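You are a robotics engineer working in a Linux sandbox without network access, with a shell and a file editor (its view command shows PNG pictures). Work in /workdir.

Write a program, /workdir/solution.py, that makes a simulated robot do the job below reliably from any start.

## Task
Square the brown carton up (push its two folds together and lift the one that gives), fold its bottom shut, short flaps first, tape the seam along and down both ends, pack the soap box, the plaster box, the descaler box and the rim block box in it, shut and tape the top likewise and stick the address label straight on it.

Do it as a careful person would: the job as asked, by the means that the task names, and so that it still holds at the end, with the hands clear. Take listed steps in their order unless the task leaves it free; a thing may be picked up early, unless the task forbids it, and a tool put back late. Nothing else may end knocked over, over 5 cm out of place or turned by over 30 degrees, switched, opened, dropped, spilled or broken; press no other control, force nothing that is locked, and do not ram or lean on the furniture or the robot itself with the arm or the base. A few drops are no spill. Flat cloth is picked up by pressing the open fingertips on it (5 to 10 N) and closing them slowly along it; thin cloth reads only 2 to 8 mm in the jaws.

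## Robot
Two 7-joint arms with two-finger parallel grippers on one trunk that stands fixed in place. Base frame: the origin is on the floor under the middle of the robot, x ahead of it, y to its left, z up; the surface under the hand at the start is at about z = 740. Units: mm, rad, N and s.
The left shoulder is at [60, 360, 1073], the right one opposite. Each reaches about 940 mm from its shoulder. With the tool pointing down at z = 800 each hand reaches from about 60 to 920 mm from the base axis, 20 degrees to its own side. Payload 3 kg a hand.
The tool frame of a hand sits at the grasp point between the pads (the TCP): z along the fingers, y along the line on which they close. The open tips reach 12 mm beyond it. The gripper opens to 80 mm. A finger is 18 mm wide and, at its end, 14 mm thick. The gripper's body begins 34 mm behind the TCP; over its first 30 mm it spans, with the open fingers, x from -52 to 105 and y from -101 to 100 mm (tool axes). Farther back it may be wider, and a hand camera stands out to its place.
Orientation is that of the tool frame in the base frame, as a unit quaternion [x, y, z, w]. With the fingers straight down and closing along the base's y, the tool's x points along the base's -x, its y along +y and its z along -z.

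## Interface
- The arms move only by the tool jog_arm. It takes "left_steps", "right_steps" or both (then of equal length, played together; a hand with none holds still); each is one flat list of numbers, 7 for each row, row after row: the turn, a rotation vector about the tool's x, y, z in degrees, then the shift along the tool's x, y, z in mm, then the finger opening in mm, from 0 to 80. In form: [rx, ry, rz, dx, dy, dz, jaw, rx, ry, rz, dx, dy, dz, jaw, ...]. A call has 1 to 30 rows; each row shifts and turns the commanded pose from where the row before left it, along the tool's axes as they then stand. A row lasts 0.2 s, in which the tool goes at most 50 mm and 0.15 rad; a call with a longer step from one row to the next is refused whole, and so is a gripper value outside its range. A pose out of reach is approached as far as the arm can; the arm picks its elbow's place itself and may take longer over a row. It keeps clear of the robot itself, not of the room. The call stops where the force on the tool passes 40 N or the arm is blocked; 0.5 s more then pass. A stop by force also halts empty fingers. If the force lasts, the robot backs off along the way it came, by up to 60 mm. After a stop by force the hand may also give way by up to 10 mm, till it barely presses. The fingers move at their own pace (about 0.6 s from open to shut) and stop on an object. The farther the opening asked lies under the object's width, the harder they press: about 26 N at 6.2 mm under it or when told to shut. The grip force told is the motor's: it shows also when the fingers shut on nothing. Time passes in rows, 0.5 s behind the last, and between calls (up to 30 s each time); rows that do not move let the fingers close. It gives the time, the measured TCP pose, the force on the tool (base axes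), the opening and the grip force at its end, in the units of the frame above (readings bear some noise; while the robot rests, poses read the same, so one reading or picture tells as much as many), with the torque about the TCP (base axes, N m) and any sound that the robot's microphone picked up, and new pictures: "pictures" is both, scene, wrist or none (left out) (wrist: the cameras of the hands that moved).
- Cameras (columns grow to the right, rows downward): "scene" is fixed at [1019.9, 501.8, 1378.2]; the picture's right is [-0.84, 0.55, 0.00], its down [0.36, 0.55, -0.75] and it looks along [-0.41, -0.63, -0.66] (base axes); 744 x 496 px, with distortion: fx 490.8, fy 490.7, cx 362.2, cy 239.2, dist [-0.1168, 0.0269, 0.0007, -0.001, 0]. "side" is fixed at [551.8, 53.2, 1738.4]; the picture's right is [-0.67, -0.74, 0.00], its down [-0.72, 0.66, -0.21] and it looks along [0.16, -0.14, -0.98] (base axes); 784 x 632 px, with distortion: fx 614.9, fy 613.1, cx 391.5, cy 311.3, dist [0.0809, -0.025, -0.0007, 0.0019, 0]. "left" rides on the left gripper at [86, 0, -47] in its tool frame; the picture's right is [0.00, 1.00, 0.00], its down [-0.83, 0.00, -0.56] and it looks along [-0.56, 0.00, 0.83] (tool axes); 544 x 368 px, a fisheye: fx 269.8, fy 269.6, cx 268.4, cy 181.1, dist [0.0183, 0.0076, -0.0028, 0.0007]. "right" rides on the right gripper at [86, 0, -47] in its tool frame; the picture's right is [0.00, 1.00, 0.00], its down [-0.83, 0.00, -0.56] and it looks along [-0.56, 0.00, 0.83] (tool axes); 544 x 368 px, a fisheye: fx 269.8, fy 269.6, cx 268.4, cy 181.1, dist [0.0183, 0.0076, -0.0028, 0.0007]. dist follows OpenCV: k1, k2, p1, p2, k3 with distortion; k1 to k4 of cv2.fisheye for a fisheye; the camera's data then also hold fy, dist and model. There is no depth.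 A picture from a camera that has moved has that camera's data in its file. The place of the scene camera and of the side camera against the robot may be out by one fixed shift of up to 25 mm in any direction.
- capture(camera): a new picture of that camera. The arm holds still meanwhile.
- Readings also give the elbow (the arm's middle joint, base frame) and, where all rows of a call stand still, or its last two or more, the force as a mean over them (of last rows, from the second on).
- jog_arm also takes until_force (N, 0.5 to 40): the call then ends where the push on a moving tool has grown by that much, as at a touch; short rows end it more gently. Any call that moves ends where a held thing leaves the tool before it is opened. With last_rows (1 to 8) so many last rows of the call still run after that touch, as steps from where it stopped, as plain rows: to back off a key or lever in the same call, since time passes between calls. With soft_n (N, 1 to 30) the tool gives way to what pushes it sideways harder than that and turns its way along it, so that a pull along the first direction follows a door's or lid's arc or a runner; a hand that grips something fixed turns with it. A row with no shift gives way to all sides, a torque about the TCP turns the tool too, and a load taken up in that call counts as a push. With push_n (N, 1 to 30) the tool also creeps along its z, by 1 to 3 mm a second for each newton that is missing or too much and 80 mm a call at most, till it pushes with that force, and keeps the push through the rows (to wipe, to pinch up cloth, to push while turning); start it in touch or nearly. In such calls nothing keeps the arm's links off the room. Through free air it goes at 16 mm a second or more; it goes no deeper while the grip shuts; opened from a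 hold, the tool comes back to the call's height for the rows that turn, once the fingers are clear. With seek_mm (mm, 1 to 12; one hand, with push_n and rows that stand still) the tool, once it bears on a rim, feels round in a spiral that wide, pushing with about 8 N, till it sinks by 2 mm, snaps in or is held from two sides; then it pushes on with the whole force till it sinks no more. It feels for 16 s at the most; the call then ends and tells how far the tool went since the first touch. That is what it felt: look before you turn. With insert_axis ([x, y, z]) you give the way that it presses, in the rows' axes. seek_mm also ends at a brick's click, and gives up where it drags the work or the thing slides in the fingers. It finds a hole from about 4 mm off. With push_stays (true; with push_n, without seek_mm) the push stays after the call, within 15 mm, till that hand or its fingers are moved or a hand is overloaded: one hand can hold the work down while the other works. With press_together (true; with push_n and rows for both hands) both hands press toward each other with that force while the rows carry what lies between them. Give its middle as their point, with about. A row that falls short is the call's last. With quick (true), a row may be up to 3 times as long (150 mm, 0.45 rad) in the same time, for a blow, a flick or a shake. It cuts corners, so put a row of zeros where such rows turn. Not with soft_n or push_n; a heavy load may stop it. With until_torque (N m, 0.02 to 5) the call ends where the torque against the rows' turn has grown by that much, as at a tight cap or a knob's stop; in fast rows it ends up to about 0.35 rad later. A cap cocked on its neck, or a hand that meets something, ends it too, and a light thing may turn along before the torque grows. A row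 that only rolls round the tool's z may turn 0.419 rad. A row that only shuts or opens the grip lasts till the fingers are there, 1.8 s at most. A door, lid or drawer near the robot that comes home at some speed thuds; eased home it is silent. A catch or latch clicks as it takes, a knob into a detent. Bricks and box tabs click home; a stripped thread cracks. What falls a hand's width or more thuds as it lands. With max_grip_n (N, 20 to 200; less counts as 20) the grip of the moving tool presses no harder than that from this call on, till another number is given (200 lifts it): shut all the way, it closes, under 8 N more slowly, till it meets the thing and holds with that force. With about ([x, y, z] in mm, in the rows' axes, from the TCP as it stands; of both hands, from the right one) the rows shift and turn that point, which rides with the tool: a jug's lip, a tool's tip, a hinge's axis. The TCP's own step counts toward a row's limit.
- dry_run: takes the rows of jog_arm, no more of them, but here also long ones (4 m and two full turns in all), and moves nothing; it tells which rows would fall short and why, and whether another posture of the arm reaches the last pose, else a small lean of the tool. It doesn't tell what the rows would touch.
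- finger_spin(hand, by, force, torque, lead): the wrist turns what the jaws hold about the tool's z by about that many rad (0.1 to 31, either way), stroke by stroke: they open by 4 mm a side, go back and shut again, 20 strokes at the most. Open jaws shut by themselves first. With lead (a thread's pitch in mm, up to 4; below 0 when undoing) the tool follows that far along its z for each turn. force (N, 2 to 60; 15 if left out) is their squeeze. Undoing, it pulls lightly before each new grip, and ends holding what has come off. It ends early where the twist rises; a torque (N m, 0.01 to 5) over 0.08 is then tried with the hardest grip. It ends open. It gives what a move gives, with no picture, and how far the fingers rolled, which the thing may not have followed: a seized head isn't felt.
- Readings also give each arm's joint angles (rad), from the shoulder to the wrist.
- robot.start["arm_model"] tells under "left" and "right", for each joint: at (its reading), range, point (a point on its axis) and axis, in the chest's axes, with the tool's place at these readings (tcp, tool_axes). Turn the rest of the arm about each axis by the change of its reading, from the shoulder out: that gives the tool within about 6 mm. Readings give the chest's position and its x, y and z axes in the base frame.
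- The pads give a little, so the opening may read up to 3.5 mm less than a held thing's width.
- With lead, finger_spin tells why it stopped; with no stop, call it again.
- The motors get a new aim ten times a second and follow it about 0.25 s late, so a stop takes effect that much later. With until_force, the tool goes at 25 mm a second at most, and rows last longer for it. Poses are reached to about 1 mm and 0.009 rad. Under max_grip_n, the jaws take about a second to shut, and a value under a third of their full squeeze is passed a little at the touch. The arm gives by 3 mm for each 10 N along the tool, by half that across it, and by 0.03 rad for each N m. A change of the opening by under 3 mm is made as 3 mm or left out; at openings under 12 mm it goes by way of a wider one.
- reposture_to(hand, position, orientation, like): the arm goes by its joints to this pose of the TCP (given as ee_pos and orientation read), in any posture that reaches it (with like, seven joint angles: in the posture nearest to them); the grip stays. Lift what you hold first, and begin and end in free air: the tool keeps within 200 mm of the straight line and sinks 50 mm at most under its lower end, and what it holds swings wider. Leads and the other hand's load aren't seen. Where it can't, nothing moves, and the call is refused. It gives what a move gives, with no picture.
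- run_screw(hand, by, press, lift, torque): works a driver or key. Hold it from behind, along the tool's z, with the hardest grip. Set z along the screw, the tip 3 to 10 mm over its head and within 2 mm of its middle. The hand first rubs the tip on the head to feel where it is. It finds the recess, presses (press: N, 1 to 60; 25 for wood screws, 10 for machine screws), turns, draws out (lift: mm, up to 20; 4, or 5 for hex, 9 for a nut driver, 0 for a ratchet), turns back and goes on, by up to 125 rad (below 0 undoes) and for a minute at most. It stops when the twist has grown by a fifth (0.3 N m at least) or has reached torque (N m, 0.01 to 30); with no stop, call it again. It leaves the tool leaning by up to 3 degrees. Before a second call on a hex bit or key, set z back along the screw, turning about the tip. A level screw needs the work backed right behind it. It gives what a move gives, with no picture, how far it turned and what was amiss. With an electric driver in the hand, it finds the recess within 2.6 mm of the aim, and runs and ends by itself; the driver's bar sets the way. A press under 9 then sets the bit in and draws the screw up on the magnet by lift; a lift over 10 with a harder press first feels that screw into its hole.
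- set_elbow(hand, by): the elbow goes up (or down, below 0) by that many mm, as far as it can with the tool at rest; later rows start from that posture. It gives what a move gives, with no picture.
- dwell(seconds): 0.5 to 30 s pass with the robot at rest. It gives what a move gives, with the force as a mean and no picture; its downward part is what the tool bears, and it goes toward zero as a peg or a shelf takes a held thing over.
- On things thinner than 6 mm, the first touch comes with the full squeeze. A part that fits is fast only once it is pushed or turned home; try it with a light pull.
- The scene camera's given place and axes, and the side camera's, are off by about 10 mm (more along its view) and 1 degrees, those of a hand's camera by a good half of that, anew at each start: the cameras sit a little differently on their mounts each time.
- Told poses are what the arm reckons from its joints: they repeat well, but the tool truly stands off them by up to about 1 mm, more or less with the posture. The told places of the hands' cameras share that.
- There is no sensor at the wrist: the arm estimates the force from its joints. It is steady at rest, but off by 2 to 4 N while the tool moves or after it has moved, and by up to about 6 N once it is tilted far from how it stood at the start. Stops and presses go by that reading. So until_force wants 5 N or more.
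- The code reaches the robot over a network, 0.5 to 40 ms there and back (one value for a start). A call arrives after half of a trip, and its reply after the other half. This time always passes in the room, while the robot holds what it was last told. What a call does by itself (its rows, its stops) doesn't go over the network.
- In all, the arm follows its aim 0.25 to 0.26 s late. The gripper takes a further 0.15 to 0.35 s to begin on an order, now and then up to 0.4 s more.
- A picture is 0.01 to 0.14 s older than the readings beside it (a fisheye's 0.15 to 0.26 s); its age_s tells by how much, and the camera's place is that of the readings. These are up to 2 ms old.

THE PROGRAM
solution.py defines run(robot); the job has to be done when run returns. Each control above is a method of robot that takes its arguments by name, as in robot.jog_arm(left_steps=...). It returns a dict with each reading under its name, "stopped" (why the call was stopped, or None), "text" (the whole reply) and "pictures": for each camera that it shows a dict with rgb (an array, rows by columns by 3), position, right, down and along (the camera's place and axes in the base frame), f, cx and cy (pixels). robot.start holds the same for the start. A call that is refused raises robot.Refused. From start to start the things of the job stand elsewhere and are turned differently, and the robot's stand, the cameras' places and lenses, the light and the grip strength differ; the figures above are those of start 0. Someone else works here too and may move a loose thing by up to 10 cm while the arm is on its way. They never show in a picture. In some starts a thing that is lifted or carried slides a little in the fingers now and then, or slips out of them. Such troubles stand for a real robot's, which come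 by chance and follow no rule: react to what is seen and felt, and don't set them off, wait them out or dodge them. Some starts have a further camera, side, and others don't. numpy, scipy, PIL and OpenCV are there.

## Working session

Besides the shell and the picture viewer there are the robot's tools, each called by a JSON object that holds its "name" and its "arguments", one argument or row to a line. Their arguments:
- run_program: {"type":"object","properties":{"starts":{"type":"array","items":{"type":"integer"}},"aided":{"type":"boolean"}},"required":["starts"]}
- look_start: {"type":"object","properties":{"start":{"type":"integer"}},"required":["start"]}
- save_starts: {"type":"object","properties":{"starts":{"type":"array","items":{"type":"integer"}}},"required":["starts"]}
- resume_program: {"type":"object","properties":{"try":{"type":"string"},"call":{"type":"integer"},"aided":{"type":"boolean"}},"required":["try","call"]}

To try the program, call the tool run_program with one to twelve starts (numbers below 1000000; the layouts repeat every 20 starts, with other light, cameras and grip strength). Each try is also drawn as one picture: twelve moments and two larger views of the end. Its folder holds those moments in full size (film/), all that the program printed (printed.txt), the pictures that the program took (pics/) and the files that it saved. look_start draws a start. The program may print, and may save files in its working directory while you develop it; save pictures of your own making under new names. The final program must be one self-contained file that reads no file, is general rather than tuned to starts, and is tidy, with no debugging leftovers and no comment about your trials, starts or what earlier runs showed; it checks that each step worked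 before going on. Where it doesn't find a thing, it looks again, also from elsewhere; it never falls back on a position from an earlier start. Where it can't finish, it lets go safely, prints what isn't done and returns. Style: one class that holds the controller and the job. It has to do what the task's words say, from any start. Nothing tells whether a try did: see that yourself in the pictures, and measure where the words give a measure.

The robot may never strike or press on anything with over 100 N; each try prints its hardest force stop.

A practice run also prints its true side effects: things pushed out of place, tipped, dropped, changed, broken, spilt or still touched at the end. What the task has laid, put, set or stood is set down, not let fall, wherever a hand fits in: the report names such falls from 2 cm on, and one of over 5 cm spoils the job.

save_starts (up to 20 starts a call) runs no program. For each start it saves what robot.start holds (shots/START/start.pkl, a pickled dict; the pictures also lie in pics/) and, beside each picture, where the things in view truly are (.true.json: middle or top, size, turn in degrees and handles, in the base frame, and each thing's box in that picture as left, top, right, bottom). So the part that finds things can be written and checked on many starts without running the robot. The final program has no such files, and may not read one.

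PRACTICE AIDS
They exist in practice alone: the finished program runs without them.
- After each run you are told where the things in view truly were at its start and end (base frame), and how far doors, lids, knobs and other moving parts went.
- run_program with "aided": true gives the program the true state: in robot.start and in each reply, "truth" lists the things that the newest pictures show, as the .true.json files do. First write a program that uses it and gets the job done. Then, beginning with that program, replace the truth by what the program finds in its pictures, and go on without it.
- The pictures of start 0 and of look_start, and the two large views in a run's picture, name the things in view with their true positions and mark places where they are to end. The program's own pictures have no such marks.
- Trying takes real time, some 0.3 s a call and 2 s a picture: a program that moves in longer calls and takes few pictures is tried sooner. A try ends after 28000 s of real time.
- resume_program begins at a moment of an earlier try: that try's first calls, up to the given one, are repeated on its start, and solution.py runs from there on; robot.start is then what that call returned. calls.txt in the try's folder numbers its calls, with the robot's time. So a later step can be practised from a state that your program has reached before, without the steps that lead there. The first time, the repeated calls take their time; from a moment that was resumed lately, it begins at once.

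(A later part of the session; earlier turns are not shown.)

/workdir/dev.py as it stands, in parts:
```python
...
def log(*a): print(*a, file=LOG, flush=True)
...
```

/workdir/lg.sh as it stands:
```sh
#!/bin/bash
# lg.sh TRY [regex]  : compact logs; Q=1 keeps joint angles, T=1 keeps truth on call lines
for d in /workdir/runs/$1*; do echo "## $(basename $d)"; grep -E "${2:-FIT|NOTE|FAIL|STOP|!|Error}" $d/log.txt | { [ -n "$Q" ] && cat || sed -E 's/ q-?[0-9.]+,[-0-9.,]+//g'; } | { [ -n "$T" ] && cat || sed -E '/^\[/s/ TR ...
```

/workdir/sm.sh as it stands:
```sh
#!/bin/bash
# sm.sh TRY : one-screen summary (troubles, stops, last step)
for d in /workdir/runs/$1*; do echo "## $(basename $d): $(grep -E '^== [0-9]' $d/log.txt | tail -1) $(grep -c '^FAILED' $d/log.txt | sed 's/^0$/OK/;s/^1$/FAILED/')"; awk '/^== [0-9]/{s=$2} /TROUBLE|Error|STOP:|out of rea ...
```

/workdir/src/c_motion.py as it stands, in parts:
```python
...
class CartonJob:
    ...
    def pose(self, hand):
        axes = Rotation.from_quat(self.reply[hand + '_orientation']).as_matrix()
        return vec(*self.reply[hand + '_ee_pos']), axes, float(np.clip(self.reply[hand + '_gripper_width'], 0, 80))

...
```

{"name": "run_program", "arguments": {
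  "starts": [0,1,2,3,4,5,6,8],
  "aided": true
}}

```text
start 0: the program ran to its end; ended at 914 s after 415 calls; force stops 0; side effects: none; picture: runs/078_start0/film.png
truly, at the start (base frame, mm): brown carton middle [680.0, -180.0, 742.0], turned -81.0 degrees; soap box middle [728.0, 57.0, 755.0], turned -89.0 degrees; brown carton inside top [636.0, -187.0, 828.0], turned -81.0 degrees; plaster box middle [777.0, 214.0, 753.0], turned -114.0 degrees; descaler box middle [619.0, 26.0, 757.0], turned -101.0 degrees; rim block box middle [644.0, 204.0, 756.0], turned -86.0 degrees; address label middle [892.0, 103.0, 815.0], turned -102.0 degrees; brown carton back bottom flap middle [614.0, -363.0, 752.0], turned to 0.0 degrees (shut 90.0, open 0.0); brown carton front bottom flap middle [588.0, -195.0, 742.0], turned to 0.0 degrees (shut 90.0, open 0.0); brown carton left bottom flap middle [586.0, -160.0, 749.0], turned to 0.0 degrees (shut 90.0, open 0.0); brown carton back wall middle [707.0, -348.0, 752.0], turned to 178.0 degrees (shut 90.0, open 0.0); brown carton left wall middle [675.0, -146.0, 749.0], turned to 2.0 degrees (shut 90.0, open 0.0); brown carton back top flap middle [800.0, -333.0, 752.0], turned to 0.0 degrees (shut 90.0, open 0.0); brown carton front top flap middle [773.0, -166.0, 742.0], turned to 0.0 degrees (shut 90.0, open 0.0); brown carton left top flap middle [763.0, -131.0, 749.0], turned to 0.0 degrees (shut 90.0, open 0.0)
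truly, at the end (base frame, mm): brown carton middle [717.0, -68.0, 792.0], turned -22.0 degrees; soap box middle [675.0, -174.0, 792.0], turned -112.0 degrees; brown carton inside top [685.0, -149.0, 748.0], turned -22.0 degrees; plaster box middle [675.0, -172.0, 820.0], turned -112.0 degrees; descaler box middle [677.0, -176.0, 760.0], turned -112.0 degrees; rim block box middle [760.0, -208.0, 763.0], turned -113.0 degrees; address label middle [703.0, -107.0, 845.0], turned -112.0 degrees; brown carton left top flap middle [613.0, -119.0, 839.0], turned to 90.0 degrees (shut 90.0, open 0.0); brown carton front top flap middle [701.0, -108.0, 843.0], turned to 90.2 degrees (shut 90.0, open 0.0); brown carton back top flap middle [671.0, -190.0, 843.0], turned to 90.2 degrees (shut 90.0, open 0.0); brown carton left wall middle [573.0, -104.0, 792.0], turned to 89.2 degrees (shut 90.0, open 0.0); brown carton back wall middle [655.0, -230.0, 792.0], turned to 90.8 degrees (shut 90.0, open 0.0); brown carton right top flap middle [759.0, -179.0, 839.0], turned to 90.0 degrees (shut 90.0, open 0.0); brown carton left bottom flap middle [613.0, -119.0, 745.0], turned to 89.7 degrees (shut 90.0, open 0.0); brown carton front bottom flap middle [701.0, -108.0, 742.0], turned to 90.0 degrees (shut 90.0, open 0.0); red tape gun middle [786.0, -585.0, 769.0], turned 11.0 degrees
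truly, parts that move: brown carton back bottom flap turns from 90 (shut) to 0 (open) degrees: 0 at the start, -0.1 to 90.3 on the way, 90 at the end; brown carton front bottom flap turns from 90 (shut) to 0 (open) degrees: 0 at the start, -0.5 to 90.3 on the way, 90 at the end; brown carton left bottom flap turns from 90 (shut) to 0 (open) degrees: 0 at the start, 0 to 123.6 on the way, 89.7 at the end; brown carton back wall turns from 90 (shut) to 0 (open) degrees: 178 at the start, 53.4 to 178 on the way, 90.8 at the end; brown carton left wall turns from 90 (shut) to 0 (open) degrees: 2 at the start, 2 to 126.6 on the way, 89.2 at the end; brown carton back top flap turns from 90 (shut) to 0 (open) degrees: 0 at the start, -1.3 to 90.3 on the way, 90.2 at the end; brown carton front top flap turns from 90 (shut) to 0 (open) degrees: 0 at the start, -2.6 to 90.3 on the way, 90.2 at the end; brown carton left top flap turns from 90 (shut) to 0 (open) degrees: 0 at the start, 0 to 134.5 on the way, 90 at the end
Trouble: stopped in row 6 (left hand): the held thing left the tool; the commanded pose is now the measured one

start 1: the program ran to its end; ended at 811 s after 370 calls; force stops 0; side effects: none; picture: runs/078_start1/film.png
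truly, at the start (base frame, mm): brown carton middle [718.0, -209.0, 742.0], turned -72.0 degrees; soap box middle [816.0, 4.0, 755.0], turned -110.0 degrees; brown carton inside top [675.0, -223.0, 828.0], turned -72.0 degrees; plaster box middle [777.0, 166.0, 753.0], turned -106.0 degrees; descaler box middle [682.0, 33.0, 757.0], turned -87.0 degrees; rim block box middle [655.0, 186.0, 756.0], turned -81.0 degrees; address label middle [916.0, 106.0, 815.0], turned -103.0 degrees; brown carton left bottom flap middle [621.0, -203.0, 749.0], turned to 0.0 degrees (shut 90.0, open 0.0); brown carton front bottom flap middle [628.0, -238.0, 742.0], turned to 0.0 degrees (shut 90.0, open 0.0); brown carton left wall middle [707.0, -176.0, 749.0], turned to 2.0 degrees (shut 90.0, open 0.0); brown carton back bottom flap middle [679.0, -400.0, 752.0], turned to 0.0 degrees (shut 90.0, open 0.0); brown carton back wall middle [769.0, -371.0, 752.0], turned to 178.0 degrees (shut 90.0, open 0.0); brown carton left top flap middle [793.0, -149.0, 749.0], turned to 0.0 degrees (shut 90.0, open 0.0); brown carton front top flap middle [807.0, -181.0, 742.0], turned to 0.0 degrees (shut 90.0, open 0.0); label feeder middle [942.0, 100.0, 777.0], turned -103.0 degrees
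truly, at the end (base frame, mm): brown carton middle [731.0, -77.0, 792.0], turned -20.0 degrees; soap box middle [691.0, -183.0, 792.0], turned -110.0 degrees; brown carton inside top [702.0, -159.0, 748.0], turned -20.0 degrees; plaster box middle [692.0, -182.0, 820.0], turned -111.0 degrees; descaler box middle [692.0, -184.0, 760.0], turned -110.0 degrees; rim block box middle [778.0, -212.0, 763.0], turned -110.0 degrees; address label middle [916.0, 106.0, 815.0], turned -103.0 degrees; brown carton left top flap middle [629.0, -132.0, 839.0], turned to 90.0 degrees (shut 90.0, open 0.0); brown carton back top flap middle [689.0, -200.0, 843.0], turned to 90.2 degrees (shut 90.0, open 0.0); brown carton front top flap middle [716.0, -118.0, 843.0], turned to 90.3 degrees (shut 90.0, open 0.0); brown carton back wall middle [674.0, -241.0, 792.0], turned to 90.7 degrees (shut 90.0, open 0.0); brown carton left wall middle [588.0, -118.0, 792.0], turned to 89.3 degrees (shut 90.0, open 0.0); brown carton right top flap middle [776.0, -186.0, 839.0], turned to 90.0 degrees (shut 90.0, open 0.0); red tape gun middle [776.0, -624.0, 786.0], turned 26.0 degrees; brown carton left bottom flap middle [629.0, -132.0, 745.0], turned to 89.7 degrees (shut 90.0, open 0.0); brown carton back bottom flap middle [689.0, -200.0, 742.0], turned to 90.0 degrees (shut 90.0, open 0.0)
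truly, parts that move: brown carton left bottom flap turns from 90 (shut) to 0 (open) degrees: 0 at the start, 0 to 122.5 on the way, 89.7 at the end; brown carton front bottom flap turns from 90 (shut) to 0 (open) degrees: 0 at the start, 0 to 90.3 on the way, 90 at the end; brown carton left wall turns from 90 (shut) to 0 (open) degrees: 2 at the start, 2 to 126.8 on the way, 89.3 at the end; brown carton back bottom flap turns from 90 (shut) to 0 (open) degrees: 0 at the start, -0.7 to 90.3 on the way, 90 at the end; brown carton back wall turns from 90 (shut) to 0 (open) degrees: 178 at the start, 53.2 to 178 on the way, 90.7 at the end; brown carton left top flap turns from 90 (shut) to 0 (open) degrees: 0 at the start, 0 to 137 on the way, 90 at the end; brown carton front top flap turns from 90 (shut) to 0 (open) degrees: 0 at the start, -2.4 to 90.3 on the way, 90.3 at the end; brown carton back top flap turns from 90 (shut) to 0 (open) degrees: 0 at the start, -2 to 90.3 on the way, 90.2 at the end
Trouble: stopped in row 8 (right hand): the held thing left the tool; the commanded pose is now the measured one
Trouble: the tape gun is no longer there

start 2: the program ran to its end; ended at 385 s after 184 calls; force stops 0; side effects: none; picture: runs/078_start2/film.png
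truly, at the start (base frame, mm): brown carton middle [685.0, -168.0, 742.0], turned -74.0 degrees; soap box middle [763.0, 38.0, 755.0], turned -92.0 degrees; brown carton inside top [642.0, -181.0, 828.0], turned -74.0 degrees; plaster box middle [769.0, 169.0, 753.0], turned -94.0 degrees; descaler box middle [665.0, 27.0, 757.0], turned -92.0 degrees; rim block box middle [687.0, 199.0, 756.0], turned -78.0 degrees; address label middle [855.0, 139.0, 815.0], turned -94.0 degrees; brown carton front bottom flap middle [594.0, -194.0, 742.0], turned to 0.0 degrees (shut 90.0, open 0.0); brown carton left bottom flap middle [588.0, -160.0, 749.0], turned to 0.0 degrees (shut 90.0, open 0.0); brown carton back bottom flap middle [642.0, -358.0, 752.0], turned to 0.0 degrees (shut 90.0, open 0.0); brown carton left wall middle [675.0, -135.0, 749.0], turned to 2.0 degrees (shut 90.0, open 0.0); brown carton back wall middle [732.0, -332.0, 752.0], turned to 178.0 degrees (shut 90.0, open 0.0); brown carton left top flap middle [761.0, -110.0, 749.0], turned to 0.0 degrees (shut 90.0, open 0.0); brown carton front top flap middle [775.0, -142.0, 742.0], turned to 0.0 degrees (shut 90.0, open 0.0); brown carton back top flap middle [822.0, -306.0, 752.0], turned to 0.0 degrees (shut 90.0, open 0.0)
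truly, at the end (base frame, mm): brown carton middle [711.0, -74.0, 876.0], turned -178.0 degrees; soap box middle [763.0, 38.0, 755.0], turned -92.0 degrees; brown carton inside top [714.0, -161.0, 921.0], turned -178.0 degrees; plaster box middle [769.0, 169.0, 753.0], turned -94.0 degrees; descaler box middle [665.0, 27.0, 757.0], turned -92.0 degrees; rim block box middle [687.0, 199.0, 756.0], turned -78.0 degrees; address label middle [855.0, 139.0, 815.0], turned -94.0 degrees; brown carton front bottom flap middle [712.0, -117.0, 927.0], turned to 90.3 degrees (shut 90.0, open 0.0); brown carton back wall middle [711.0, -248.0, 876.0], turned to 92.1 degrees (shut 90.0, open 0.0); brown carton back bottom flap middle [709.0, -205.0, 927.0], turned to 90.2 degrees (shut 90.0, open 0.0); brown carton right bottom flap middle [632.0, -165.0, 923.0], turned to 90.0 degrees (shut 90.0, open 0.0); brown carton right wall middle [589.0, -165.0, 876.0], turned to 87.9 degrees (shut 90.0, open 0.0); brown carton left bottom flap middle [789.0, -157.0, 923.0], turned to 90.0 degrees (shut 90.0, open 0.0); brown carton front top flap middle [711.0, -73.0, 783.0], turned to -0.7 degrees (shut 90.0, open 0.0); brown carton back top flap middle [711.0, -247.0, 783.0], turned to 1.1 degrees (shut 90.0, open 0.0); brown carton right top flap middle [590.0, -165.0, 787.0], turned to 1.2 degrees (shut 90.0, open 0.0)
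truly, parts that move: brown carton front bottom flap turns from 90 (shut) to 0 (open) degrees: 0 at the start, -1.2 to 90.3 on the way, 90.3 at the end; brown carton left bottom flap turns from 90 (shut) to 0 (open) degrees: 0 at the start, 0 to 122.5 on the way, 90 at the end; brown carton back bottom flap turns from 90 (shut) to 0 (open) degrees: 0 at the start, -2.3 to 90.3 on the way, 90.2 at the end; brown carton left wall turns from 90 (shut) to 0 (open) degrees: 2 at the start, 2 to 126.8 on the way, 87.9 at the end; brown carton back wall turns from 90 (shut) to 0 (open) degrees: 178 at the start, 53.2 to 178 on the way, 92.1 at the end; brown carton left top flap turns from 90 (shut) to 0 (open) degrees: 0 at the start, 0 to 0 on the way, 0 at the end; brown carton front top flap turns from 90 (shut) to 0 (open) degrees: 0 at the start, -0.9 to 2.1 on the way, -0.7 at the end; brown carton back top flap turns from 90 (shut) to 0 (open) degrees: 0 at the start, -1.4 to 1.5 on the way, 1.1 at the end
Trouble: the carton is not where it should be
Trouble: the carton is not where it should be

start 3: the program ran to its end; ended at 360 s after 170 calls; force stops 0; side effects: none; picture: runs/078_start3/film.png
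truly, at the start (base frame, mm): brown carton middle [738.0, -201.0, 742.0], turned -91.0 degrees; soap box middle [785.0, 3.0, 755.0], turned -68.0 degrees; brown carton inside top [693.0, -201.0, 828.0], turned -91.0 degrees; plaster box middle [767.0, 138.0, 753.0], turned -103.0 degrees; descaler box middle [666.0, 27.0, 757.0], turned -90.0 degrees; rim block box middle [640.0, 200.0, 756.0], turned -115.0 degrees; address label middle [895.0, 99.0, 815.0], turned -88.0 degrees; brown carton front bottom flap middle [644.0, -200.0, 742.0], turned to 0.0 degrees (shut 90.0, open 0.0); brown carton left bottom flap middle [648.0, -165.0, 749.0], turned to 0.0 degrees (shut 90.0, open 0.0); brown carton back bottom flap middle [641.0, -370.0, 752.0], turned to 0.0 degrees (shut 90.0, open 0.0); brown carton right bottom flap middle [644.0, -405.0, 745.0], turned to -0.0 degrees (shut 90.0, open 0.0); label feeder middle [921.0, 100.0, 777.0], turned -88.0 degrees; brown carton left wall middle [738.0, -166.0, 749.0], turned to 2.0 degrees (shut 90.0, open 0.0); brown carton back wall middle [734.0, -371.0, 752.0], turned to 178.0 degrees (shut 90.0, open 0.0); brown carton right wall middle [734.0, -407.0, 745.0], turned to 2.0 degrees (shut 90.0, open 0.0)
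truly, at the end (base frame, mm): brown carton middle [740.0, -114.0, 876.0], turned 162.0 degrees; soap box middle [785.0, 3.0, 755.0], turned -68.0 degrees; brown carton inside top [712.0, -196.0, 921.0], turned 162.0 degrees; plaster box middle [767.0, 138.0, 753.0], turned -103.0 degrees; descaler box middle [666.0, 27.0, 757.0], turned -90.0 degrees; rim block box middle [640.0, 200.0, 756.0], turned -115.0 degrees; address label middle [895.0, 99.0, 815.0], turned -88.0 degrees; brown carton back bottom flap middle [694.0, -236.0, 927.0], turned to 90.2 degrees (shut 90.0, open 0.0); brown carton back wall middle [681.0, -277.0, 876.0], turned to 91.7 degrees (shut 90.0, open 0.0); brown carton right bottom flap middle [635.0, -172.0, 923.0], turned to 90.0 degrees (shut 90.0, open 0.0); brown carton front bottom flap middle [726.0, -155.0, 927.0], turned to 90.3 degrees (shut 90.0, open 0.0); brown carton right wall middle [594.0, -157.0, 876.0], turned to 88.3 degrees (shut 90.0, open 0.0); brown carton left bottom flap middle [785.0, -219.0, 923.0], turned to 90.0 degrees (shut 90.0, open 0.0); brown carton back top flap middle [681.0, -276.0, 783.0], turned to 1.2 degrees (shut 90.0, open 0.0); brown carton left wall middle [826.0, -234.0, 876.0], turned to 88.3 degrees (shut 90.0, open 0.0); brown carton right top flap middle [595.0, -157.0, 787.0], turned to 1.2 degrees (shut 90.0, open 0.0)
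truly, parts that move: brown carton front bottom flap turns from 90 (shut) to 0 (open) degrees: 0 at the start, -0.9 to 90.3 on the way, 90.3 at the end; brown carton left bottom flap turns from 90 (shut) to 0 (open) degrees: 0 at the start, 0 to 124.3 on the way, 90 at the end; brown carton back bottom flap turns from 90 (shut) to 0 (open) degrees: 0 at the start, -1.5 to 90.3 on the way, 90.2 at the end; brown carton right bottom flap turns from 90 (shut) to 0 (open) degrees: -0 at the start, -0 to 140.9 on the way, 90 at the end; brown carton left wall turns from 90 (shut) to 0 (open) degrees: 2 at the start, 2 to 126.7 on the way, 88.3 at the end; brown carton back wall turns from 90 (shut) to 0 (open) degrees: 178 at the start, 53.3 to 178 on the way, 91.7 at the end; brown carton right wall turns from 90 (shut) to 0 (open) degrees: 2 at the start, 2 to 126.7 on the way, 88.3 at the end; brown carton back top flap turns from 90 (shut) to 0 (open) degrees: 0 at the start, -1.4 to 1.8 on the way, 1.2 at the end
Trouble: the tape does not cover the seam and both ends
Trouble: stopped in row 5 (right hand): the held thing left the tool; the commanded pose is now the measured one

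start 4: the program ran to its end; ended at 426 s after 194 calls; force stops 0; side effects: none; picture: runs/078_start4/film.png
truly, at the start (base frame, mm): brown carton middle [705.0, -167.0, 742.0], turned -78.0 degrees; soap box middle [725.0, 38.0, 755.0], turned -60.0 degrees; brown carton inside top [661.0, -176.0, 828.0], turned -78.0 degrees; plaster box middle [792.0, 183.0, 753.0], turned -109.0 degrees; descaler box middle [621.0, 26.0, 757.0], turned -116.0 degrees; rim block box middle [675.0, 163.0, 756.0], turned -75.0 degrees; address label middle [895.0, 44.0, 815.0], turned -108.0 degrees; brown carton front bottom flap middle [613.0, -186.0, 742.0], turned to 0.0 degrees (shut 90.0, open 0.0); brown carton left bottom flap middle [609.0, -151.0, 749.0], turned to 0.0 degrees (shut 90.0, open 0.0); brown carton back bottom flap middle [649.0, -353.0, 752.0], turned to 0.0 degrees (shut 90.0, open 0.0); brown carton right bottom flap middle [660.0, -386.0, 745.0], turned to -0.0 degrees (shut 90.0, open 0.0); brown carton left wall middle [697.0, -132.0, 749.0], turned to 2.0 degrees (shut 90.0, open 0.0); brown carton back wall middle [741.0, -333.0, 752.0], turned to 178.0 degrees (shut 90.0, open 0.0); brown carton right wall middle [748.0, -367.0, 745.0], turned to 2.0 degrees (shut 90.0, open 0.0); label feeder middle [920.0, 36.0, 777.0], turned -108.0 degrees; brown carton left top flap middle [785.0, -113.0, 749.0], turned to 0.0 degrees (shut 90.0, open 0.0)
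truly, at the end (base frame, mm): brown carton middle [719.0, -77.0, 876.0], turned 150.0 degrees; soap box middle [810.0, 66.0, 755.0], turned -58.0 degrees; brown carton inside top [676.0, -152.0, 921.0], turned 150.0 degrees; plaster box middle [792.0, 183.0, 753.0], turned -109.0 degrees; descaler box middle [622.0, 29.0, 757.0], turned -114.0 degrees; rim block box middle [675.0, 163.0, 756.0], turned -75.0 degrees; address label middle [895.0, 44.0, 815.0], turned -108.0 degrees; brown carton right bottom flap middle [604.0, -112.0, 923.0], turned to 90.0 degrees (shut 90.0, open 0.0); brown carton right wall middle [568.0, -90.0, 876.0], turned to 87.7 degrees (shut 90.0, open 0.0); brown carton front bottom flap middle [698.0, -114.0, 927.0], turned to 90.3 degrees (shut 90.0, open 0.0); brown carton back wall middle [627.0, -224.0, 876.0], turned to 92.3 degrees (shut 90.0, open 0.0); brown carton back bottom flap middle [649.0, -186.0, 927.0], turned to 90.3 degrees (shut 90.0, open 0.0); brown carton left bottom flap middle [742.0, -188.0, 923.0], turned to 90.0 degrees (shut 90.0, open 0.0); brown carton right top flap middle [568.0, -90.0, 787.0], turned to 1.2 degrees (shut 90.0, open 0.0); brown carton left wall middle [779.0, -211.0, 876.0], turned to 87.7 degrees (shut 90.0, open 0.0); brown carton back top flap middle [627.0, -224.0, 783.0], turned to 0.4 degrees (shut 90.0, open 0.0)
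truly, parts that move: brown carton front bottom flap turns from 90 (shut) to 0 (open) degrees: 0 at the start, -1.1 to 90.3 on the way, 90.3 at the end; brown carton left bottom flap turns from 90 (shut) to 0 (open) degrees: 0 at the start, -0.1 to 130.1 on the way, 90 at the end; brown carton back bottom flap turns from 90 (shut) to 0 (open) degrees: 0 at the start, -1 to 90.3 on the way, 90.3 at the end; brown carton right bottom flap turns from 90 (shut) to 0 (open) degrees: -0 at the start, -0 to 142.2 on the way, 90 at the end; brown carton left wall turns from 90 (shut) to 0 (open) degrees: 2 at the start, 2 to 126.3 on the way, 87.7 at the end; brown carton back wall turns from 90 (shut) to 0 (open) degrees: 178 at the start, 53.7 to 178 on the way, 92.3 at the end; brown carton right wall turns from 90 (shut) to 0 (open) degrees: 2 at the start, 2 to 126.3 on the way, 87.7 at the end; brown carton left top flap turns from 90 (shut) to 0 (open) degrees: 0 at the start, 0 to 0 on the way, 0 at the end
Trouble: a pose was out of reach
Trouble: a pose was out of reach
Trouble: a pose was out of reach

start 5: the program ran to its end; ended at 379 s after 184 calls; force stops 0; side effects: supplies gun is still touched; picture: runs/078_start5/film.png
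truly, at the start (base frame, mm): soap box middle [765.0, 46.0, 755.0], turned -81.0 degrees; brown carton inside top [708.0, -152.0, 828.0], turned -107.0 degrees; plaster box middle [757.0, 210.0, 753.0], turned -95.0 degrees; descaler box middle [644.0, 52.0, 757.0], turned -124.0 degrees; rim block box middle [666.0, 182.0, 756.0], turned -79.0 degrees; address label middle [883.0, 73.0, 815.0], turned -61.0 degrees; brown carton back bottom flap middle [612.0, -300.0, 752.0], turned to 0.0 degrees (shut 90.0, open 0.0); brown carton right bottom flap middle [605.0, -334.0, 745.0], turned to -0.0 degrees (shut 90.0, open 0.0); brown carton back wall middle [702.0, -327.0, 752.0], turned to 178.0 degrees (shut 90.0, open 0.0); brown carton front bottom flap middle [661.0, -137.0, 742.0], turned to 0.0 degrees (shut 90.0, open 0.0); brown carton right wall middle [691.0, -361.0, 745.0], turned to 2.0 degrees (shut 90.0, open 0.0); brown carton left bottom flap middle [675.0, -105.0, 749.0], turned to 0.0 degrees (shut 90.0, open 0.0); brown carton left wall middle [761.0, -131.0, 749.0], turned to 2.0 degrees (shut 90.0, open 0.0); brown carton back top flap middle [791.0, -354.0, 752.0], turned to 0.0 degrees (shut 90.0, open 0.0); brown carton right top flap middle [777.0, -387.0, 745.0], turned to -0.0 degrees (shut 90.0, open 0.0); brown carton front top flap middle [841.0, -192.0, 742.0], turned to 0.0 degrees (shut 90.0, open 0.0)
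truly, at the end (base frame, mm): brown carton middle [738.0, -112.0, 876.0], turned 162.0 degrees; soap box middle [765.0, 46.0, 755.0], turned -81.0 degrees; brown carton inside top [711.0, -194.0, 921.0], turned 162.0 degrees; plaster box middle [757.0, 210.0, 753.0], turned -95.0 degrees; descaler box middle [644.0, 52.0, 757.0], turned -124.0 degrees; rim block box middle [666.0, 182.0, 756.0], turned -79.0 degrees; address label middle [883.0, 73.0, 815.0], turned -61.0 degrees; red tape gun middle [901.0, -314.0, 1058.0], turned -76.0 degrees; brown carton right bottom flap middle [633.0, -170.0, 923.0], turned to 90.0 degrees (shut 90.0, open 0.0); brown carton back bottom flap middle [692.0, -234.0, 927.0], turned to 90.2 degrees (shut 90.0, open 0.0); brown carton front bottom flap middle [724.0, -153.0, 927.0], turned to 90.2 degrees (shut 90.0, open 0.0); brown carton right wall middle [593.0, -155.0, 876.0], turned to 88.2 degrees (shut 90.0, open 0.0); brown carton left bottom flap middle [783.0, -217.0, 923.0], turned to 90.0 degrees (shut 90.0, open 0.0); brown carton back wall middle [678.0, -275.0, 876.0], turned to 91.8 degrees (shut 90.0, open 0.0); brown carton left wall middle [824.0, -232.0, 876.0], turned to 88.2 degrees (shut 90.0, open 0.0); brown carton right top flap middle [594.0, -155.0, 787.0], turned to 1.2 degrees (shut 90.0, open 0.0)
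truly, parts that move: brown carton back bottom flap turns from 90 (shut) to 0 (open) degrees: 0 at the start, -0.3 to 90.3 on the way, 90.2 at the end; brown carton right bottom flap turns from 90 (shut) to 0 (open) degrees: -0 at the start, -0.1 to 141.2 on the way, 90 at the end; brown carton back wall turns from 90 (shut) to 0 (open) degrees: 178 at the start, 53.4 to 178 on the way, 91.8 at the end; brown carton front bottom flap turns from 90 (shut) to 0 (open) degrees: 0 at the start, 0 to 90.3 on the way, 90.2 at the end; brown carton right wall turns from 90 (shut) to 0 (open) degrees: 2 at the start, 2 to 126.6 on the way, 88.2 at the end; brown carton left bottom flap turns from 90 (shut) to 0 (open) degrees: 0 at the start, 0 to 122.9 on the way, 90 at the end; brown carton left wall turns from 90 (shut) to 0 (open) degrees: 2 at the start, 2 to 126.6 on the way, 88.2 at the end; brown carton back top flap turns from 90 (shut) to 0 (open) degrees: 0 at the start, -1.3 to 1.7 on the way, 1.4 at the end
Trouble: the tape does not cover the seam and both ends
Trouble: a pose was out of reach

start 6: the program ran to its end; ended at 933 s after 429 calls; force stops 0; side effects: none; picture: runs/078_start6/film.png
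truly, at the start (base frame, mm): brown carton middle [759.0, -212.0, 742.0], turned -95.0 degrees; soap box middle [704.0, 48.0, 755.0], turned -94.0 degrees; brown carton inside top [715.0, -208.0, 828.0], turned -95.0 degrees; plaster box middle [789.0, 116.0, 753.0], turned -88.0 degrees; descaler box middle [613.0, 24.0, 757.0], turned -91.0 degrees; rim block box middle [670.0, 204.0, 756.0], turned -65.0 degrees; address label middle [897.0, 140.0, 815.0], turned -66.0 degrees; brown carton back bottom flap middle [650.0, -372.0, 752.0], turned to 0.0 degrees (shut 90.0, open 0.0); brown carton right bottom flap middle [650.0, -408.0, 745.0], turned to -0.0 degrees (shut 90.0, open 0.0); brown carton front bottom flap middle [666.0, -203.0, 742.0], turned to 0.0 degrees (shut 90.0, open 0.0); brown carton left bottom flap middle [673.0, -169.0, 749.0], turned to 0.0 degrees (shut 90.0, open 0.0); brown carton back wall middle [743.0, -381.0, 752.0], turned to 178.0 degrees (shut 90.0, open 0.0); brown carton right wall middle [740.0, -416.0, 745.0], turned to 2.0 degrees (shut 90.0, open 0.0); brown carton left wall middle [762.0, -177.0, 749.0], turned to 2.0 degrees (shut 90.0, open 0.0); label feeder middle [921.0, 150.0, 777.0], turned -66.0 degrees; brown carton back top flap middle [836.0, -390.0, 752.0], turned to 0.0 degrees (shut 90.0, open 0.0)
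truly, at the end (base frame, mm): brown carton middle [718.0, -72.0, 792.0], turned -18.0 degrees; soap box middle [682.0, -178.0, 792.0], turned -108.0 degrees; brown carton inside top [692.0, -154.0, 748.0], turned -18.0 degrees; plaster box middle [680.0, -177.0, 820.0], turned -108.0 degrees; descaler box middle [681.0, -180.0, 760.0], turned -109.0 degrees; rim block box middle [769.0, -206.0, 763.0], turned -109.0 degrees; address label middle [706.0, -112.0, 845.0], turned -108.0 degrees; brown carton left top flap middle [618.0, -130.0, 839.0], turned to 90.0 degrees (shut 90.0, open 0.0); brown carton front top flap middle [705.0, -113.0, 843.0], turned to 90.2 degrees (shut 90.0, open 0.0); brown carton back top flap middle [679.0, -196.0, 843.0], turned to 90.2 degrees (shut 90.0, open 0.0); brown carton back wall middle [666.0, -237.0, 792.0], turned to 90.6 degrees (shut 90.0, open 0.0); brown carton left wall middle [576.0, -117.0, 792.0], turned to 89.4 degrees (shut 90.0, open 0.0); brown carton right top flap middle [767.0, -179.0, 839.0], turned to 90.0 degrees (shut 90.0, open 0.0); brown carton left bottom flap middle [618.0, -130.0, 745.0], turned to 89.7 degrees (shut 90.0, open 0.0); red tape gun middle [787.0, -582.0, 769.0], turned 11.0 degrees; brown carton front bottom flap middle [705.0, -113.0, 742.0], turned to 90.0 degrees (shut 90.0, open 0.0)
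truly, parts that move: brown carton back bottom flap turns from 90 (shut) to 0 (open) degrees: 0 at the start, -1.4 to 90.3 on the way, 90 at the end; brown carton right bottom flap turns from 90 (shut) to 0 (open) degrees: -0 at the start, -0.1 to 142.3 on the way, 89.8 at the end; brown carton front bottom flap turns from 90 (shut) to 0 (open) degrees: 0 at the start, -0.1 to 90.3 on the way, 90 at the end; brown carton left bottom flap turns from 90 (shut) to 0 (open) degrees: 0 at the start, 0 to 124.4 on the way, 89.7 at the end; brown carton back wall turns from 90 (shut) to 0 (open) degrees: 178 at the start, 53.1 to 178 on the way, 90.6 at the end; brown carton right wall turns from 90 (shut) to 0 (open) degrees: 2 at the start, 2 to 126.9 on the way, 89.4 at the end; brown carton left wall turns from 90 (shut) to 0 (open) degrees: 2 at the start, 2 to 126.9 on the way, 89.4 at the end; brown carton back top flap turns from 90 (shut) to 0 (open) degrees: 0 at the start, -1.8 to 90.3 on the way, 90.2 at the end
Trouble: stopped in row 5 (right hand): the held thing left the tool; the commanded pose is now the measured one
Trouble: stopped in row 4 (right hand): the held thing left the tool; the commanded pose is now the measured one

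start 8: the program ran to its end; ended at 891 s after 405 calls; force stops 0; side effects: none; picture: runs/078_start8/film.png
truly, at the start (base frame, mm): brown carton middle [760.0, -165.0, 742.0], turned -90.0 degrees; soap box middle [770.0, 40.0, 755.0], turned -87.0 degrees; brown carton inside top [715.0, -165.0, 828.0], turned -90.0 degrees; plaster box middle [770.0, 165.0, 753.0], turned -94.0 degrees; descaler box middle [675.0, 40.0, 757.0], turned -92.0 degrees; rim block box middle [675.0, 165.0, 756.0], turned -85.0 degrees; address label middle [895.0, 70.0, 815.0], turned -90.0 degrees; brown carton back bottom flap middle [666.0, -335.0, 752.0], turned to 0.0 degrees (shut 90.0, open 0.0); brown carton right bottom flap middle [670.0, -370.0, 745.0], turned to -0.0 degrees (shut 90.0, open 0.0); brown carton back wall middle [760.0, -335.0, 752.0], turned to 178.0 degrees (shut 90.0, open 0.0); brown carton front bottom flap middle [666.0, -165.0, 742.0], turned to 0.0 degrees (shut 90.0, open 0.0); brown carton right wall middle [760.0, -370.0, 745.0], turned to 2.0 degrees (shut 90.0, open 0.0); brown carton left bottom flap middle [670.0, -130.0, 749.0], turned to 0.0 degrees (shut 90.0, open 0.0); brown carton left wall middle [760.0, -130.0, 749.0], turned to 2.0 degrees (shut 90.0, open 0.0); label feeder middle [921.0, 70.0, 777.0], turned -90.0 degrees; brown carton back top flap middle [854.0, -335.0, 752.0], turned to 0.0 degrees (shut 90.0, open 0.0)
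truly, at the end (base frame, mm): brown carton middle [719.0, -65.0, 792.0], turned -22.0 degrees; soap box middle [675.0, -168.0, 792.0], turned -112.0 degrees; brown carton inside top [687.0, -145.0, 748.0], turned -22.0 degrees; plaster box middle [675.0, -165.0, 820.0], turned -112.0 degrees; descaler box middle [673.0, -168.0, 760.0], turned -111.0 degrees; rim block box middle [755.0, -201.0, 763.0], turned -113.0 degrees; address label middle [701.0, -103.0, 845.0], turned -111.0 degrees; brown carton left top flap middle [615.0, -116.0, 839.0], turned to 90.0 degrees (shut 90.0, open 0.0); brown carton front top flap middle [703.0, -105.0, 843.0], turned to 90.2 degrees (shut 90.0, open 0.0); brown carton back top flap middle [672.0, -187.0, 843.0], turned to 90.2 degrees (shut 90.0, open 0.0); brown carton left wall middle [574.0, -101.0, 792.0], turned to 89.2 degrees (shut 90.0, open 0.0); brown carton back wall middle [656.0, -227.0, 792.0], turned to 90.8 degrees (shut 90.0, open 0.0); brown carton right top flap middle [760.0, -175.0, 839.0], turned to 90.0 degrees (shut 90.0, open 0.0); brown carton left bottom flap middle [615.0, -116.0, 745.0], turned to 89.7 degrees (shut 90.0, open 0.0); brown carton front bottom flap middle [703.0, -105.0, 742.0], turned to 90.0 degrees (shut 90.0, open 0.0); red tape gun middle [790.0, -580.0, 769.0], turned 9.0 degrees
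truly, parts that move: brown carton back bottom flap turns from 90 (shut) to 0 (open) degrees: 0 at the start, -0.9 to 90.3 on the way, 90 at the end; brown carton right bottom flap turns from 90 (shut) to 0 (open) degrees: -0 at the start, -0.1 to 140.9 on the way, 89.8 at the end; brown carton back wall turns from 90 (shut) to 0 (open) degrees: 178 at the start, 54 to 178 on the way, 90.8 at the end; brown carton front bottom flap turns from 90 (shut) to 0 (open) degrees: 0 at the start, -0.5 to 90.3 on the way, 90 at the end; brown carton right wall turns from 90 (shut) to 0 (open) degrees: 2 at the start, 2 to 126 on the way, 89.2 at the end; brown carton left bottom flap turns from 90 (shut) to 0 (open) degrees: 0 at the start, 0 to 124.5 on the way, 89.7 at the end; brown carton left wall turns from 90 (shut) to 0 (open) degrees: 2 at the start, 2 to 126 on the way, 89.2 at the end; brown carton back top flap turns from 90 (shut) to 0 (open) degrees: 0 at the start, -2 to 90.3 on the way, 90.2 at the end
```

```bash
cd /workdir && N=12 W=190 ./sm.sh 078; ./lg.sh 078 'NOTE creep' | tr '\n' ' '
```

```text
## 078_start0: == 15 stick the label on OK
  s6 [174] 389s take_box:1244 STOP:row 6 (left hand): the held thing left the tool; the commanded pose is now the measured one |l 643,204,885 F-1,-1,-1 w28
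  s6 TROUBLE row 6 (left hand): the held thing left the tool; the commanded pose is now the measured one
## 078_start1: == 13 tape the top FAILED
  s13 [356] 786s return_gun:1053 STOP:row 8 (right hand): the held thing left the tool; the commanded pose is now the measured one |r 741,-611,847 F1,-0,-0 w0
  s13 TROUBLE row 8 (right hand): the held thing left the tool; the commanded pose is now the measured one
  s13 TROUBLE the tape gun is no longer there
## 078_start2: == 4 tape the bottom FAILED
  s4 TROUBLE the carton is not where it should be
  s4 TROUBLE the carton is not where it should be
## 078_start3: == 4 tape the bottom FAILED
  s4 TROUBLE the tape does not cover the seam and both ends
  s4 [166] 354s take_gun:936 STOP:row 5 (right hand): the held thing left the tool; the commanded pose is now the measured one |r 747,-604,836 F2,1,0 w0
  s4 TROUBLE row 5 (right hand): the held thing left the tool; the commanded pose is now the measured one
## 078_start4: == 4 tape the bottom FAILED
  s2 [58] 116s fold_short_flaps:839 |l 555,-167,923 F1,-2,0 w80 |r 807,-187,949 F1,-1,-1 w66 ! left hand out of reach, approached as far as the arm can: row 3 (row 3: the arm would meet the 
  s2 TROUBLE a pose was out of reach
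  s2 [59] 117s withdraw:1393 |l 550,-166,939 F-0,-1,-0 w80 ! left hand out of reach, approached as far as the arm can: row 3 (row 3: the arm would meet the other arm; short by 15.0 mm and 0.
  s4 [134] 289s roll:949 |r 404,-4,1080 F2,0,-10 w22 ! right hand out of reach, approached as far as the arm can: row 10 (row 10: joint 5 at its end (1 is at the shoulder); short by 8.0 mm a
  s4 TROUBLE a pose was out of reach
  s4 [183] 401s roll:949 |r 412,-2,1082 F2,1,-7 w22 ! right hand out of reach, approached as far as the arm can: row 9 (row 9: joint 5 at its end (1 is at the shoulder); short by 5.0 mm and 
  s4 TROUBLE a pose was out of reach
## 078_start5: == 4 tape the bottom FAILED
  s4 TROUBLE the tape does not cover the seam and both ends
  s4 [180] 374s roll:949 |r 913,-260,1103 F0,-1,-3 w22 ! right hand out of reach, approached as far as the arm can: row 7 (row 7: the arm is stretched; short by 24.0 mm and 0.035 rad)
  s4 TROUBLE a pose was out of reach
  s4 [183] 379s return_gun:1053 |r 883,-304,1101 F0,-0,-4 w22 ! right hand out of reach, approached as far as the arm can: row 4 (row 4: the arm is stretched; short by 11.0 mm and 0.087 rad)
## 078_start6: == 15 stick the label on OK
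  s4 [94] 196s take_gun:936 STOP:row 5 (right hand): the held thing left the tool; the commanded pose is now the measured one |r 744,-610,832 F-1,-1,1 w0
  s4 TROUBLE row 5 (right hand): the held thing left the tool; the commanded pose is now the measured one
  s13 [328] 714s take_gun:936 STOP:row 4 (right hand): the held thing left the tool; the commanded pose is now the measured one |r 746,-608,823 F0,-2,0 w0
  s13 TROUBLE row 4 (right hand): the held thing left the tool; the commanded pose is now the measured one
## 078_start8: == 15 stick the label on OK
## 078_start0   NOTE creep 3.5 4   NOTE creep 6.7 4.9 ## 078_start1   NOTE creep 7.5 5.3   NOTE creep 7 5.3 ## 078_start2   NOTE creep -3.3 4.2 ## 078_start3   NOTE creep 6.2 6.1 ## 078_start4   NOTE creep 7.5 4.2   NOTE creep 6.9 4.7 ## 078_start5   NOTE creep 6.2 5.7 ## 078_start6   NOTE creep 2.9 3.6   NOTE creep 4.4 4.3 ## 078_start8   NOTE creep 8.4 4.1   NOTE creep 8 3.8 
```

```bash
cd /workdir
cat > st.sh <<'E'
#!/bin/bash
# st.sh TRY_startS FROMSTEP TOSTEP [regex]: compact log of steps
awk "/^== $2 /{p=1} /^== $(($3+1)) /{p=0} p" /workdir/runs/$1/log.txt | grep -E "${4:-.}" | grep -vE "${X:-zzzz}" | sed -E 's/ q-?[0-9.]+,[-0-9.,]+//g; s/ [fklr]W(8[789]|9[0123])\b//g; s/ [fklr]T-?[0-3]\b//g; s/\.0\b//g; s/ fw=[-0-9,]+\/([-0-9]+)\/(8[89]|9[012])\b/ h\1/; s/ from [-0-9,]+//; s/ brown//; s/stopped in //; s/the force on the tool //; s/; the commanded pose[^|]*//; s/ TR//; s/^\[([0-9]+)\] [0-9]+s/\1/; s/:[0-9]{3,4} / /' | cut -c1-${W:-170}
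E
chmod +x st.sh; ./st.sh 078_start2 3 4 | head -75
```

```text
== 3 fold the long bottom flaps
62 fold_long_flaps |l 630,52,1052 F3,-3,3 w80 fB0 kB-0 lB62 rB73 h161 c=687,-178.5
63 fold_long_flaps |r 688,-171,1111 F1,-2,0 w80 fB0 kB-0 lB62 rB73 h161 c=687,-178.5
64 fold_long_flaps |l 631,51,1052 F2,-3,4 w80 |r 688,-171,1112 F1,-2,0 w80 fB0 kB-0 lB62 rB73 h161 c=687,-178.5
  FIT6 locate 684.9,-179.1,-18.1,87.6,-1.9,61.9,0.1,77.9 q0.77 fB0 kB-0 lB62 rB73 h161 c=687,-178.5
65 fold_long_flaps |r 684,-180,1012 F1,-0,0 w80 fB0 kB-0 lB62 rB73 h161 c=687,-178.5
66 fold_long_flaps |r 684,-182,938 F4,-2,8 w74 fB-1 kB-2 lB91 rB92 h161 c=692,-182
67 fold_long_flaps |l 631,51,1052 F3,-3,4 w80 |r 684,-182,937 F3,-2,8 w74 fB-1 kB-2 lB92 rB92 h161 c=692,-182
  FIT7 locate 691.7,-183.2,-18.7,87.2,-0.1,91,-1.2,91 q0.62 fB-1 kB-2 lB92 rB92 h161 c=692,-182
68 fold_long_flaps |l 610,-3,1065 F2,-3,4 w80 fB-1 kB-2 lB92 rB92 h161 c=692,-182
69 land |l 581,-57,1040 F4,-3,5 w80 fB-1 kB-2 lB92 rB92 h161 c=692,-182
70 land |l 582,-57,1023 F3,-4,6 w80 fB-1 kB-2 lB92 rB92 h161 c=692,-182
71 land |l 581,-57,1021 F3,-2,18 w80 fB-1 kB-2 lB92 rB92 h161 c=692,-182
72 bend |l 561,-117,996 F2,-2,11 w80 fB44 kB-2 lB92 rB92 h161 c=692,-182
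73 fold_long_flaps |r 527,-218,1046 F5,-5,-2 w80 fB45 kB0 lB88 rB86 h160 c=691.5,-184.5
74 bend |l 553,-144,939 F0,-2,7 w80 fB85 kB0 lB90 rB89 h160 c=692.5,-183.5
75 fold_long_flaps |l 628,17,1072 F1,-4,2 w80 fB41 kB0 lB88 rB84 h159 c=692,-180.5
76 fold_long_flaps |l 628,17,1072 F1,-4,2 w80 |r 528,-218,1046 F6,-4,-2 w80 fB41 kB0 lB88 rB84 h159 c=692,-180.5
  FIT8 locate 691,-182.7,-21,87.5,1.5,88.3,38.9,86.4 q0.82 fB41 kB0 lB88 rB84 h159 c=692,-180.5
77 land |r 526,-211,1038 F6,-5,-1 w80 fB41 kB0 lB88 rB84 h159 c=692,-180.5
78 land |r 525,-210,1023 F5,-5,-2 w80 fB41 kB0 lB88 rB84 h159 c=692,-180.5
79 land |r 526,-210,1021 F2,-5,10 w80 fB41 kB1 lB88 rB84 h159 c=692,-180.5
80 bend |r 557,-127,951 F4,-4,3 w80 fB36 kB80 lB89 rB90 h159 c=692,-180
81 bend |r 558,-124,939 F4,-2,3 w80 fB36 kB88 lB90 rB90 h159 c=692,-180
82 fold_long_flaps |r 541,-169,1070 F6,-3,-2 w80 fB36 kB43 lB88 rB89 h160 c=690.5,-181.5
83 fold_long_flaps |r 545,-284,1111 F3,-3,-1 w80 fB36 kB43 lB88 rB89 h160 c=690.5,-181.5
84 rest |l 600,91,1061 F-0,-0,-1 w80 |r 600,-420,1060 F1,1,-0 w80 fB36 kB43 lB88 rB89 h160 c=690.5,-181.5
85 rest |l 600,90,1060 F-0,1,-2 w80 fB36 kB43 lB88 rB89 h160 c=690.5,-181.5
86 rest |r 600,-420,1060 F0,1,-1 w80 fB36 kB43 lB88 rB89 h160 c=690.5,-181.5
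== done; resume step 4 at call 86
== 4 tape the bottom
87 find_gun |r 600,-480,1010 F0,0,2 w80 fB36 kB43 lB88 rB89 h160 c=690.5,-181.5
88 find_gun |r 600,-480,1010 F0,-0,1 w80 fB36 kB43 lB88 rB89 h160 c=690.5,-181.5
89 find_gun |r 660,-560,990 F1,1,1 w80 fB36 kB43 lB88 rB89 h160 c=690.5,-181.5
90 find_gun |r 660,-560,990 F1,-0,1 w80 fB36 kB43 rB89 h160 c=690.5,-181.5
  FIT9 find_gun red or orange 700.5,-616.7,10 q0.83 red tape gun=784,-586,769/10 
  FIT10 find_gun red or orange 701.3,-616.6,-170.2 q0.30 red tape gun=784,-586,769/10 
91 take_gun |r 743,-609,840 F0,-2,-1 w60 fB36 kB43 rB89 h160 c=690.5,-181.5
92 take_gun |r 743,-609,841 F0,-2,-1 w60 fB36 kB43 rB89 h160 c=690.5,-181.5
  FIT11 take_gun red or orange 704.3,-616.8,10.2 q0.74 red tape gun=784,-586,769/10 
93 take_gun |r 744,-610,768 F1,-1,-2 w44 fB36 kB43 lB88 rB89 h160 c=690.5,-181.5
94 shut |r 744,-610,767 F1,-1,-2 w28 fB36 kB43 lB88 rB89 h160
95 shut |r 744,-610,767 F0,-0,-2 w22 fB36 kB43 lB88 rB89 h160
96 take_gun |r 743,-609,916 F2,-2,-5 w22 fB36 kB43 lB88 rB89 h160 c=690.5,-181.5
97 take_gun |r 690,-520,1010 F1,-2,-4 w22 fB36 kB43 lB88 rB89 h160 c=690.5,-181.5
  NOTE gun in tool: centre -42.8,17.2,9.1 handle 47.4,0.1,-15 pitch 14.9 yaw 10 tilt 0
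99 roll |r 782,-285,1220 F4,-4,-6 w22 fB36 kB43 lB88 rB89 h160
100 roll |r 824,-231,1213 F4,-6,-6 w22 fB36 kB43 lB88 rB89 h160
101 measure_gun |l 587,-143,1118 F-2,-0,-1 w80 fB36 kB43 lB88 rB89 h160 c=690.5,-181.5
102 measure_gun |l 587,-143,1117 F-2,-0,-1 w80 fB36 kB43 lB88 rB89 h160 c=690.5,-181.5
  FIT12 measure_gun red or orange 2.7,-0.3,-1.2,0.3,-0.2,1.1 q0.69 red tape gun=846,-241,1173/-20 
  NOTE gun in tool: centre -42.3,16.9,9.9 handle 47.8,0.6,-14.7 pitch 15.3 yaw -20 tilt 90
104 hold_flaps |l 630,-160,1072 F-1,1,-0 w80 fB36 kB43 lB88 rB89 h160 c=690.5,-181.5
105 hold_flaps |l 630,-160,1072 F-1,1,-0 w80 fB36 kB43 lB88 rB89 h160 c=690.5,-181.5
  FIT13 locate 691.5,-182.7,-19.9,88,42.6,88,34.8,88 q0.63 fB36 kB43 lB88 rB89 h160 c=690.5,-181.5
106 hold_flaps |l 628,-167,943 F-0,1,9 w23 fB90 kB90 lB90 rB90 h162 c=687.5,-184.5
107 hold_flaps |l 628,-167,943 F-0,1,9 w23 fB90 kB90 lB90 rB90 h162 c=687.5,-184.5
  FIT14 locate 688.9,-185.9,-18,87.6,88.5,90,90,90 q0.74 fB90 kB90 lB90 rB90 h162 c=687.5,-184.5
108 hold_flaps |l 624,-166,944 F-0,-2,7 w23 fB90 kB90 lB90 rB90 h162 c=688,-184.5
109 roll |r 906,-255,1063 F4,-3,-4 w22 fB90 kB90 lB90 rB90 h162 c=688,-184.5
110 roll |r 890,-249,1064 F5,-3,-5 w22 fB90 kB90 lB90 rB90 h162 c=688,-184.5
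111 roll |r 890,-250,1064 F5,-4,-4 w22 ! heard: rip fB90 kB90 lB90 rB90 h163 c=683.5,-181.5
112 roll |r 889,-249,1073 F4,-4,-6 w22 ! heard: rip fB90 kB90 lB90 rB90 h164 c=682.5,-181.5
113 roll |r 889,-250,1085 F5,-4,-4 w22 fB90 kB90 lB90 rB90 h164 c=682,-181.5
114 roll |r 890,-250,1101 F4,-2,-5 w22 ! heard: rip fB90 kB90 lB90 rB90 h164 c=682,-180.5
115 roll |r 792,-218,1164 F5,-3,-6 w22 fB90 kB90 lB90 rB90 h164 c=682,-180.5
116 feel_top STOP:row 20 (right hand): changed by as much as was asked|r 792,-217,1130 F4,-4,-2 w22 ! heard: rip fB90 kB90 lB90 rB90 h164 c=682,-180.5
117 feel_top |r 792,-217,1130 F5,-4,-2 w22 fB90 kB90 lB90 rB90 h164 c=682,-180.5
  NOTE creep -3.3 4.2
118 roll |r 689,-185,1130 F6,-5,14 w22 ! heard: rip, rip, rip fB90 kB90 lB90 rB90 h164 c=682,-180.5
119 tape_seam |l 624,-167,969 F-1,0,-1 w23 fB90 kB90 lB90 rB90 h164 c=682,-180.5
120 tape_seam |l 674,-130,962 F2,-2,2 w80 fB90 kB90 lB90 rB90 h164 c=682,-180.5
121 tape_seam |l 675,-129,944 F0,-2,12 w80 fB90 kB90 lB90 rB90 h164 c=681.5,-180.5
122 roll |r 528,-132,1098 F6,-5,6 w23 ! heard: rip, rip, rip, rip fB90 kB90 lB90 rB90 h164 c=681.5,-180.5
123 roll |r 468,-113,1081 F7,-6,3 w23 ! heard: rip fB90 kB90 lB90 rB90 h164 c=681.5,-181
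```

```bash
cd /workdir && cat > tp.sh <<'E'
#!/bin/bash
# tp.sh TRY_startS STEP : taping trace
./st.sh $1 $2 $2 'roll |feel_top|hold_flaps|NOTE|FIT.*(locate|measure)|tape_seam' | grep -v 'gun in tool' | sed -E 's/ [fklr]B(8[789]|9[0-3])//g; s/ w2[23]//; s/ ! heard:/ !/; s/ \|([rl]) / \1 /' | cut -c1-${W:-120} | sed -n "${3:-1,99}p"
E
chmod +x tp.sh; ./tp.sh 078_start2 4 22,48; echo; ./tp.sh 078_start3 4 6,48
```

```text
  NOTEOUBLE the carton is not where it should be

103 hold_flaps l 629,-167,943 F-1,-2,12 h158 c=686.5,-188
104 hold_flaps l 629,-167,943 F-0,-2,12 h158 c=686.5,-188
  FIT14 locate 687.2,-187.9,-21.6,88.4,89.5,90,90.1,90 q0.92 h158 c=686.5,-188
105 hold_flaps l 626,-165,944 F-0,-2,10 w24 h158 c=687,-187
113 feel_top STOP:row 17 (right hand): changed by as much as was asked|r 790,-224,1132 F3,-1,0 ! rip h159 c=685.5,-187
114 feel_top r 790,-224,1132 F2,-1,1 h159 c=685.5,-188
  NOTE creep 6.2 6.1
116 tape_seam l 624,-165,969 F-1,-2,0 w21 h159 c=685.5,-188
117 tape_seam l 678,-132,963 F0,0,-2 w80 h159 c=685.5,-187.5
118 tape_seam l 678,-130,944 F-2,-1,8 w80 h159 c=685.5,-187.5
138 tape_seam l 678,-130,1018 F0,0,-3 w80 h162 c=710.5,-195.5
  FIT15 locate 710.2,-194.4,-17.5,89.2,89.5,90,90.1,90 q0.81 h162 c=710.5,-195.5
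  NOTE contrast 24.3,24.8,25.9,26.4,27,26.9,26,27.4,28.1,28,26.4,26.3,25.3,25,22.4,22.3,19.1,14.8
  NOTE contrast 1.3,0.9,0.2,0.5,0.7,0.7,0,0.4,0.3,0.5,0.6,0.1,0.4,0.6,0.7,1.1,0.5,0.9
  NOTE contrast 51.8,50.4,50.6,48.8,47.5,48,44.5,42.9,41.1,39.2,36.9,35.5,38.3,49.9
  NOTEOUBLE the tape does not cover the seam and both ends
  NOTEOUBLE row 5 (right hand): the held thing left the tool
```

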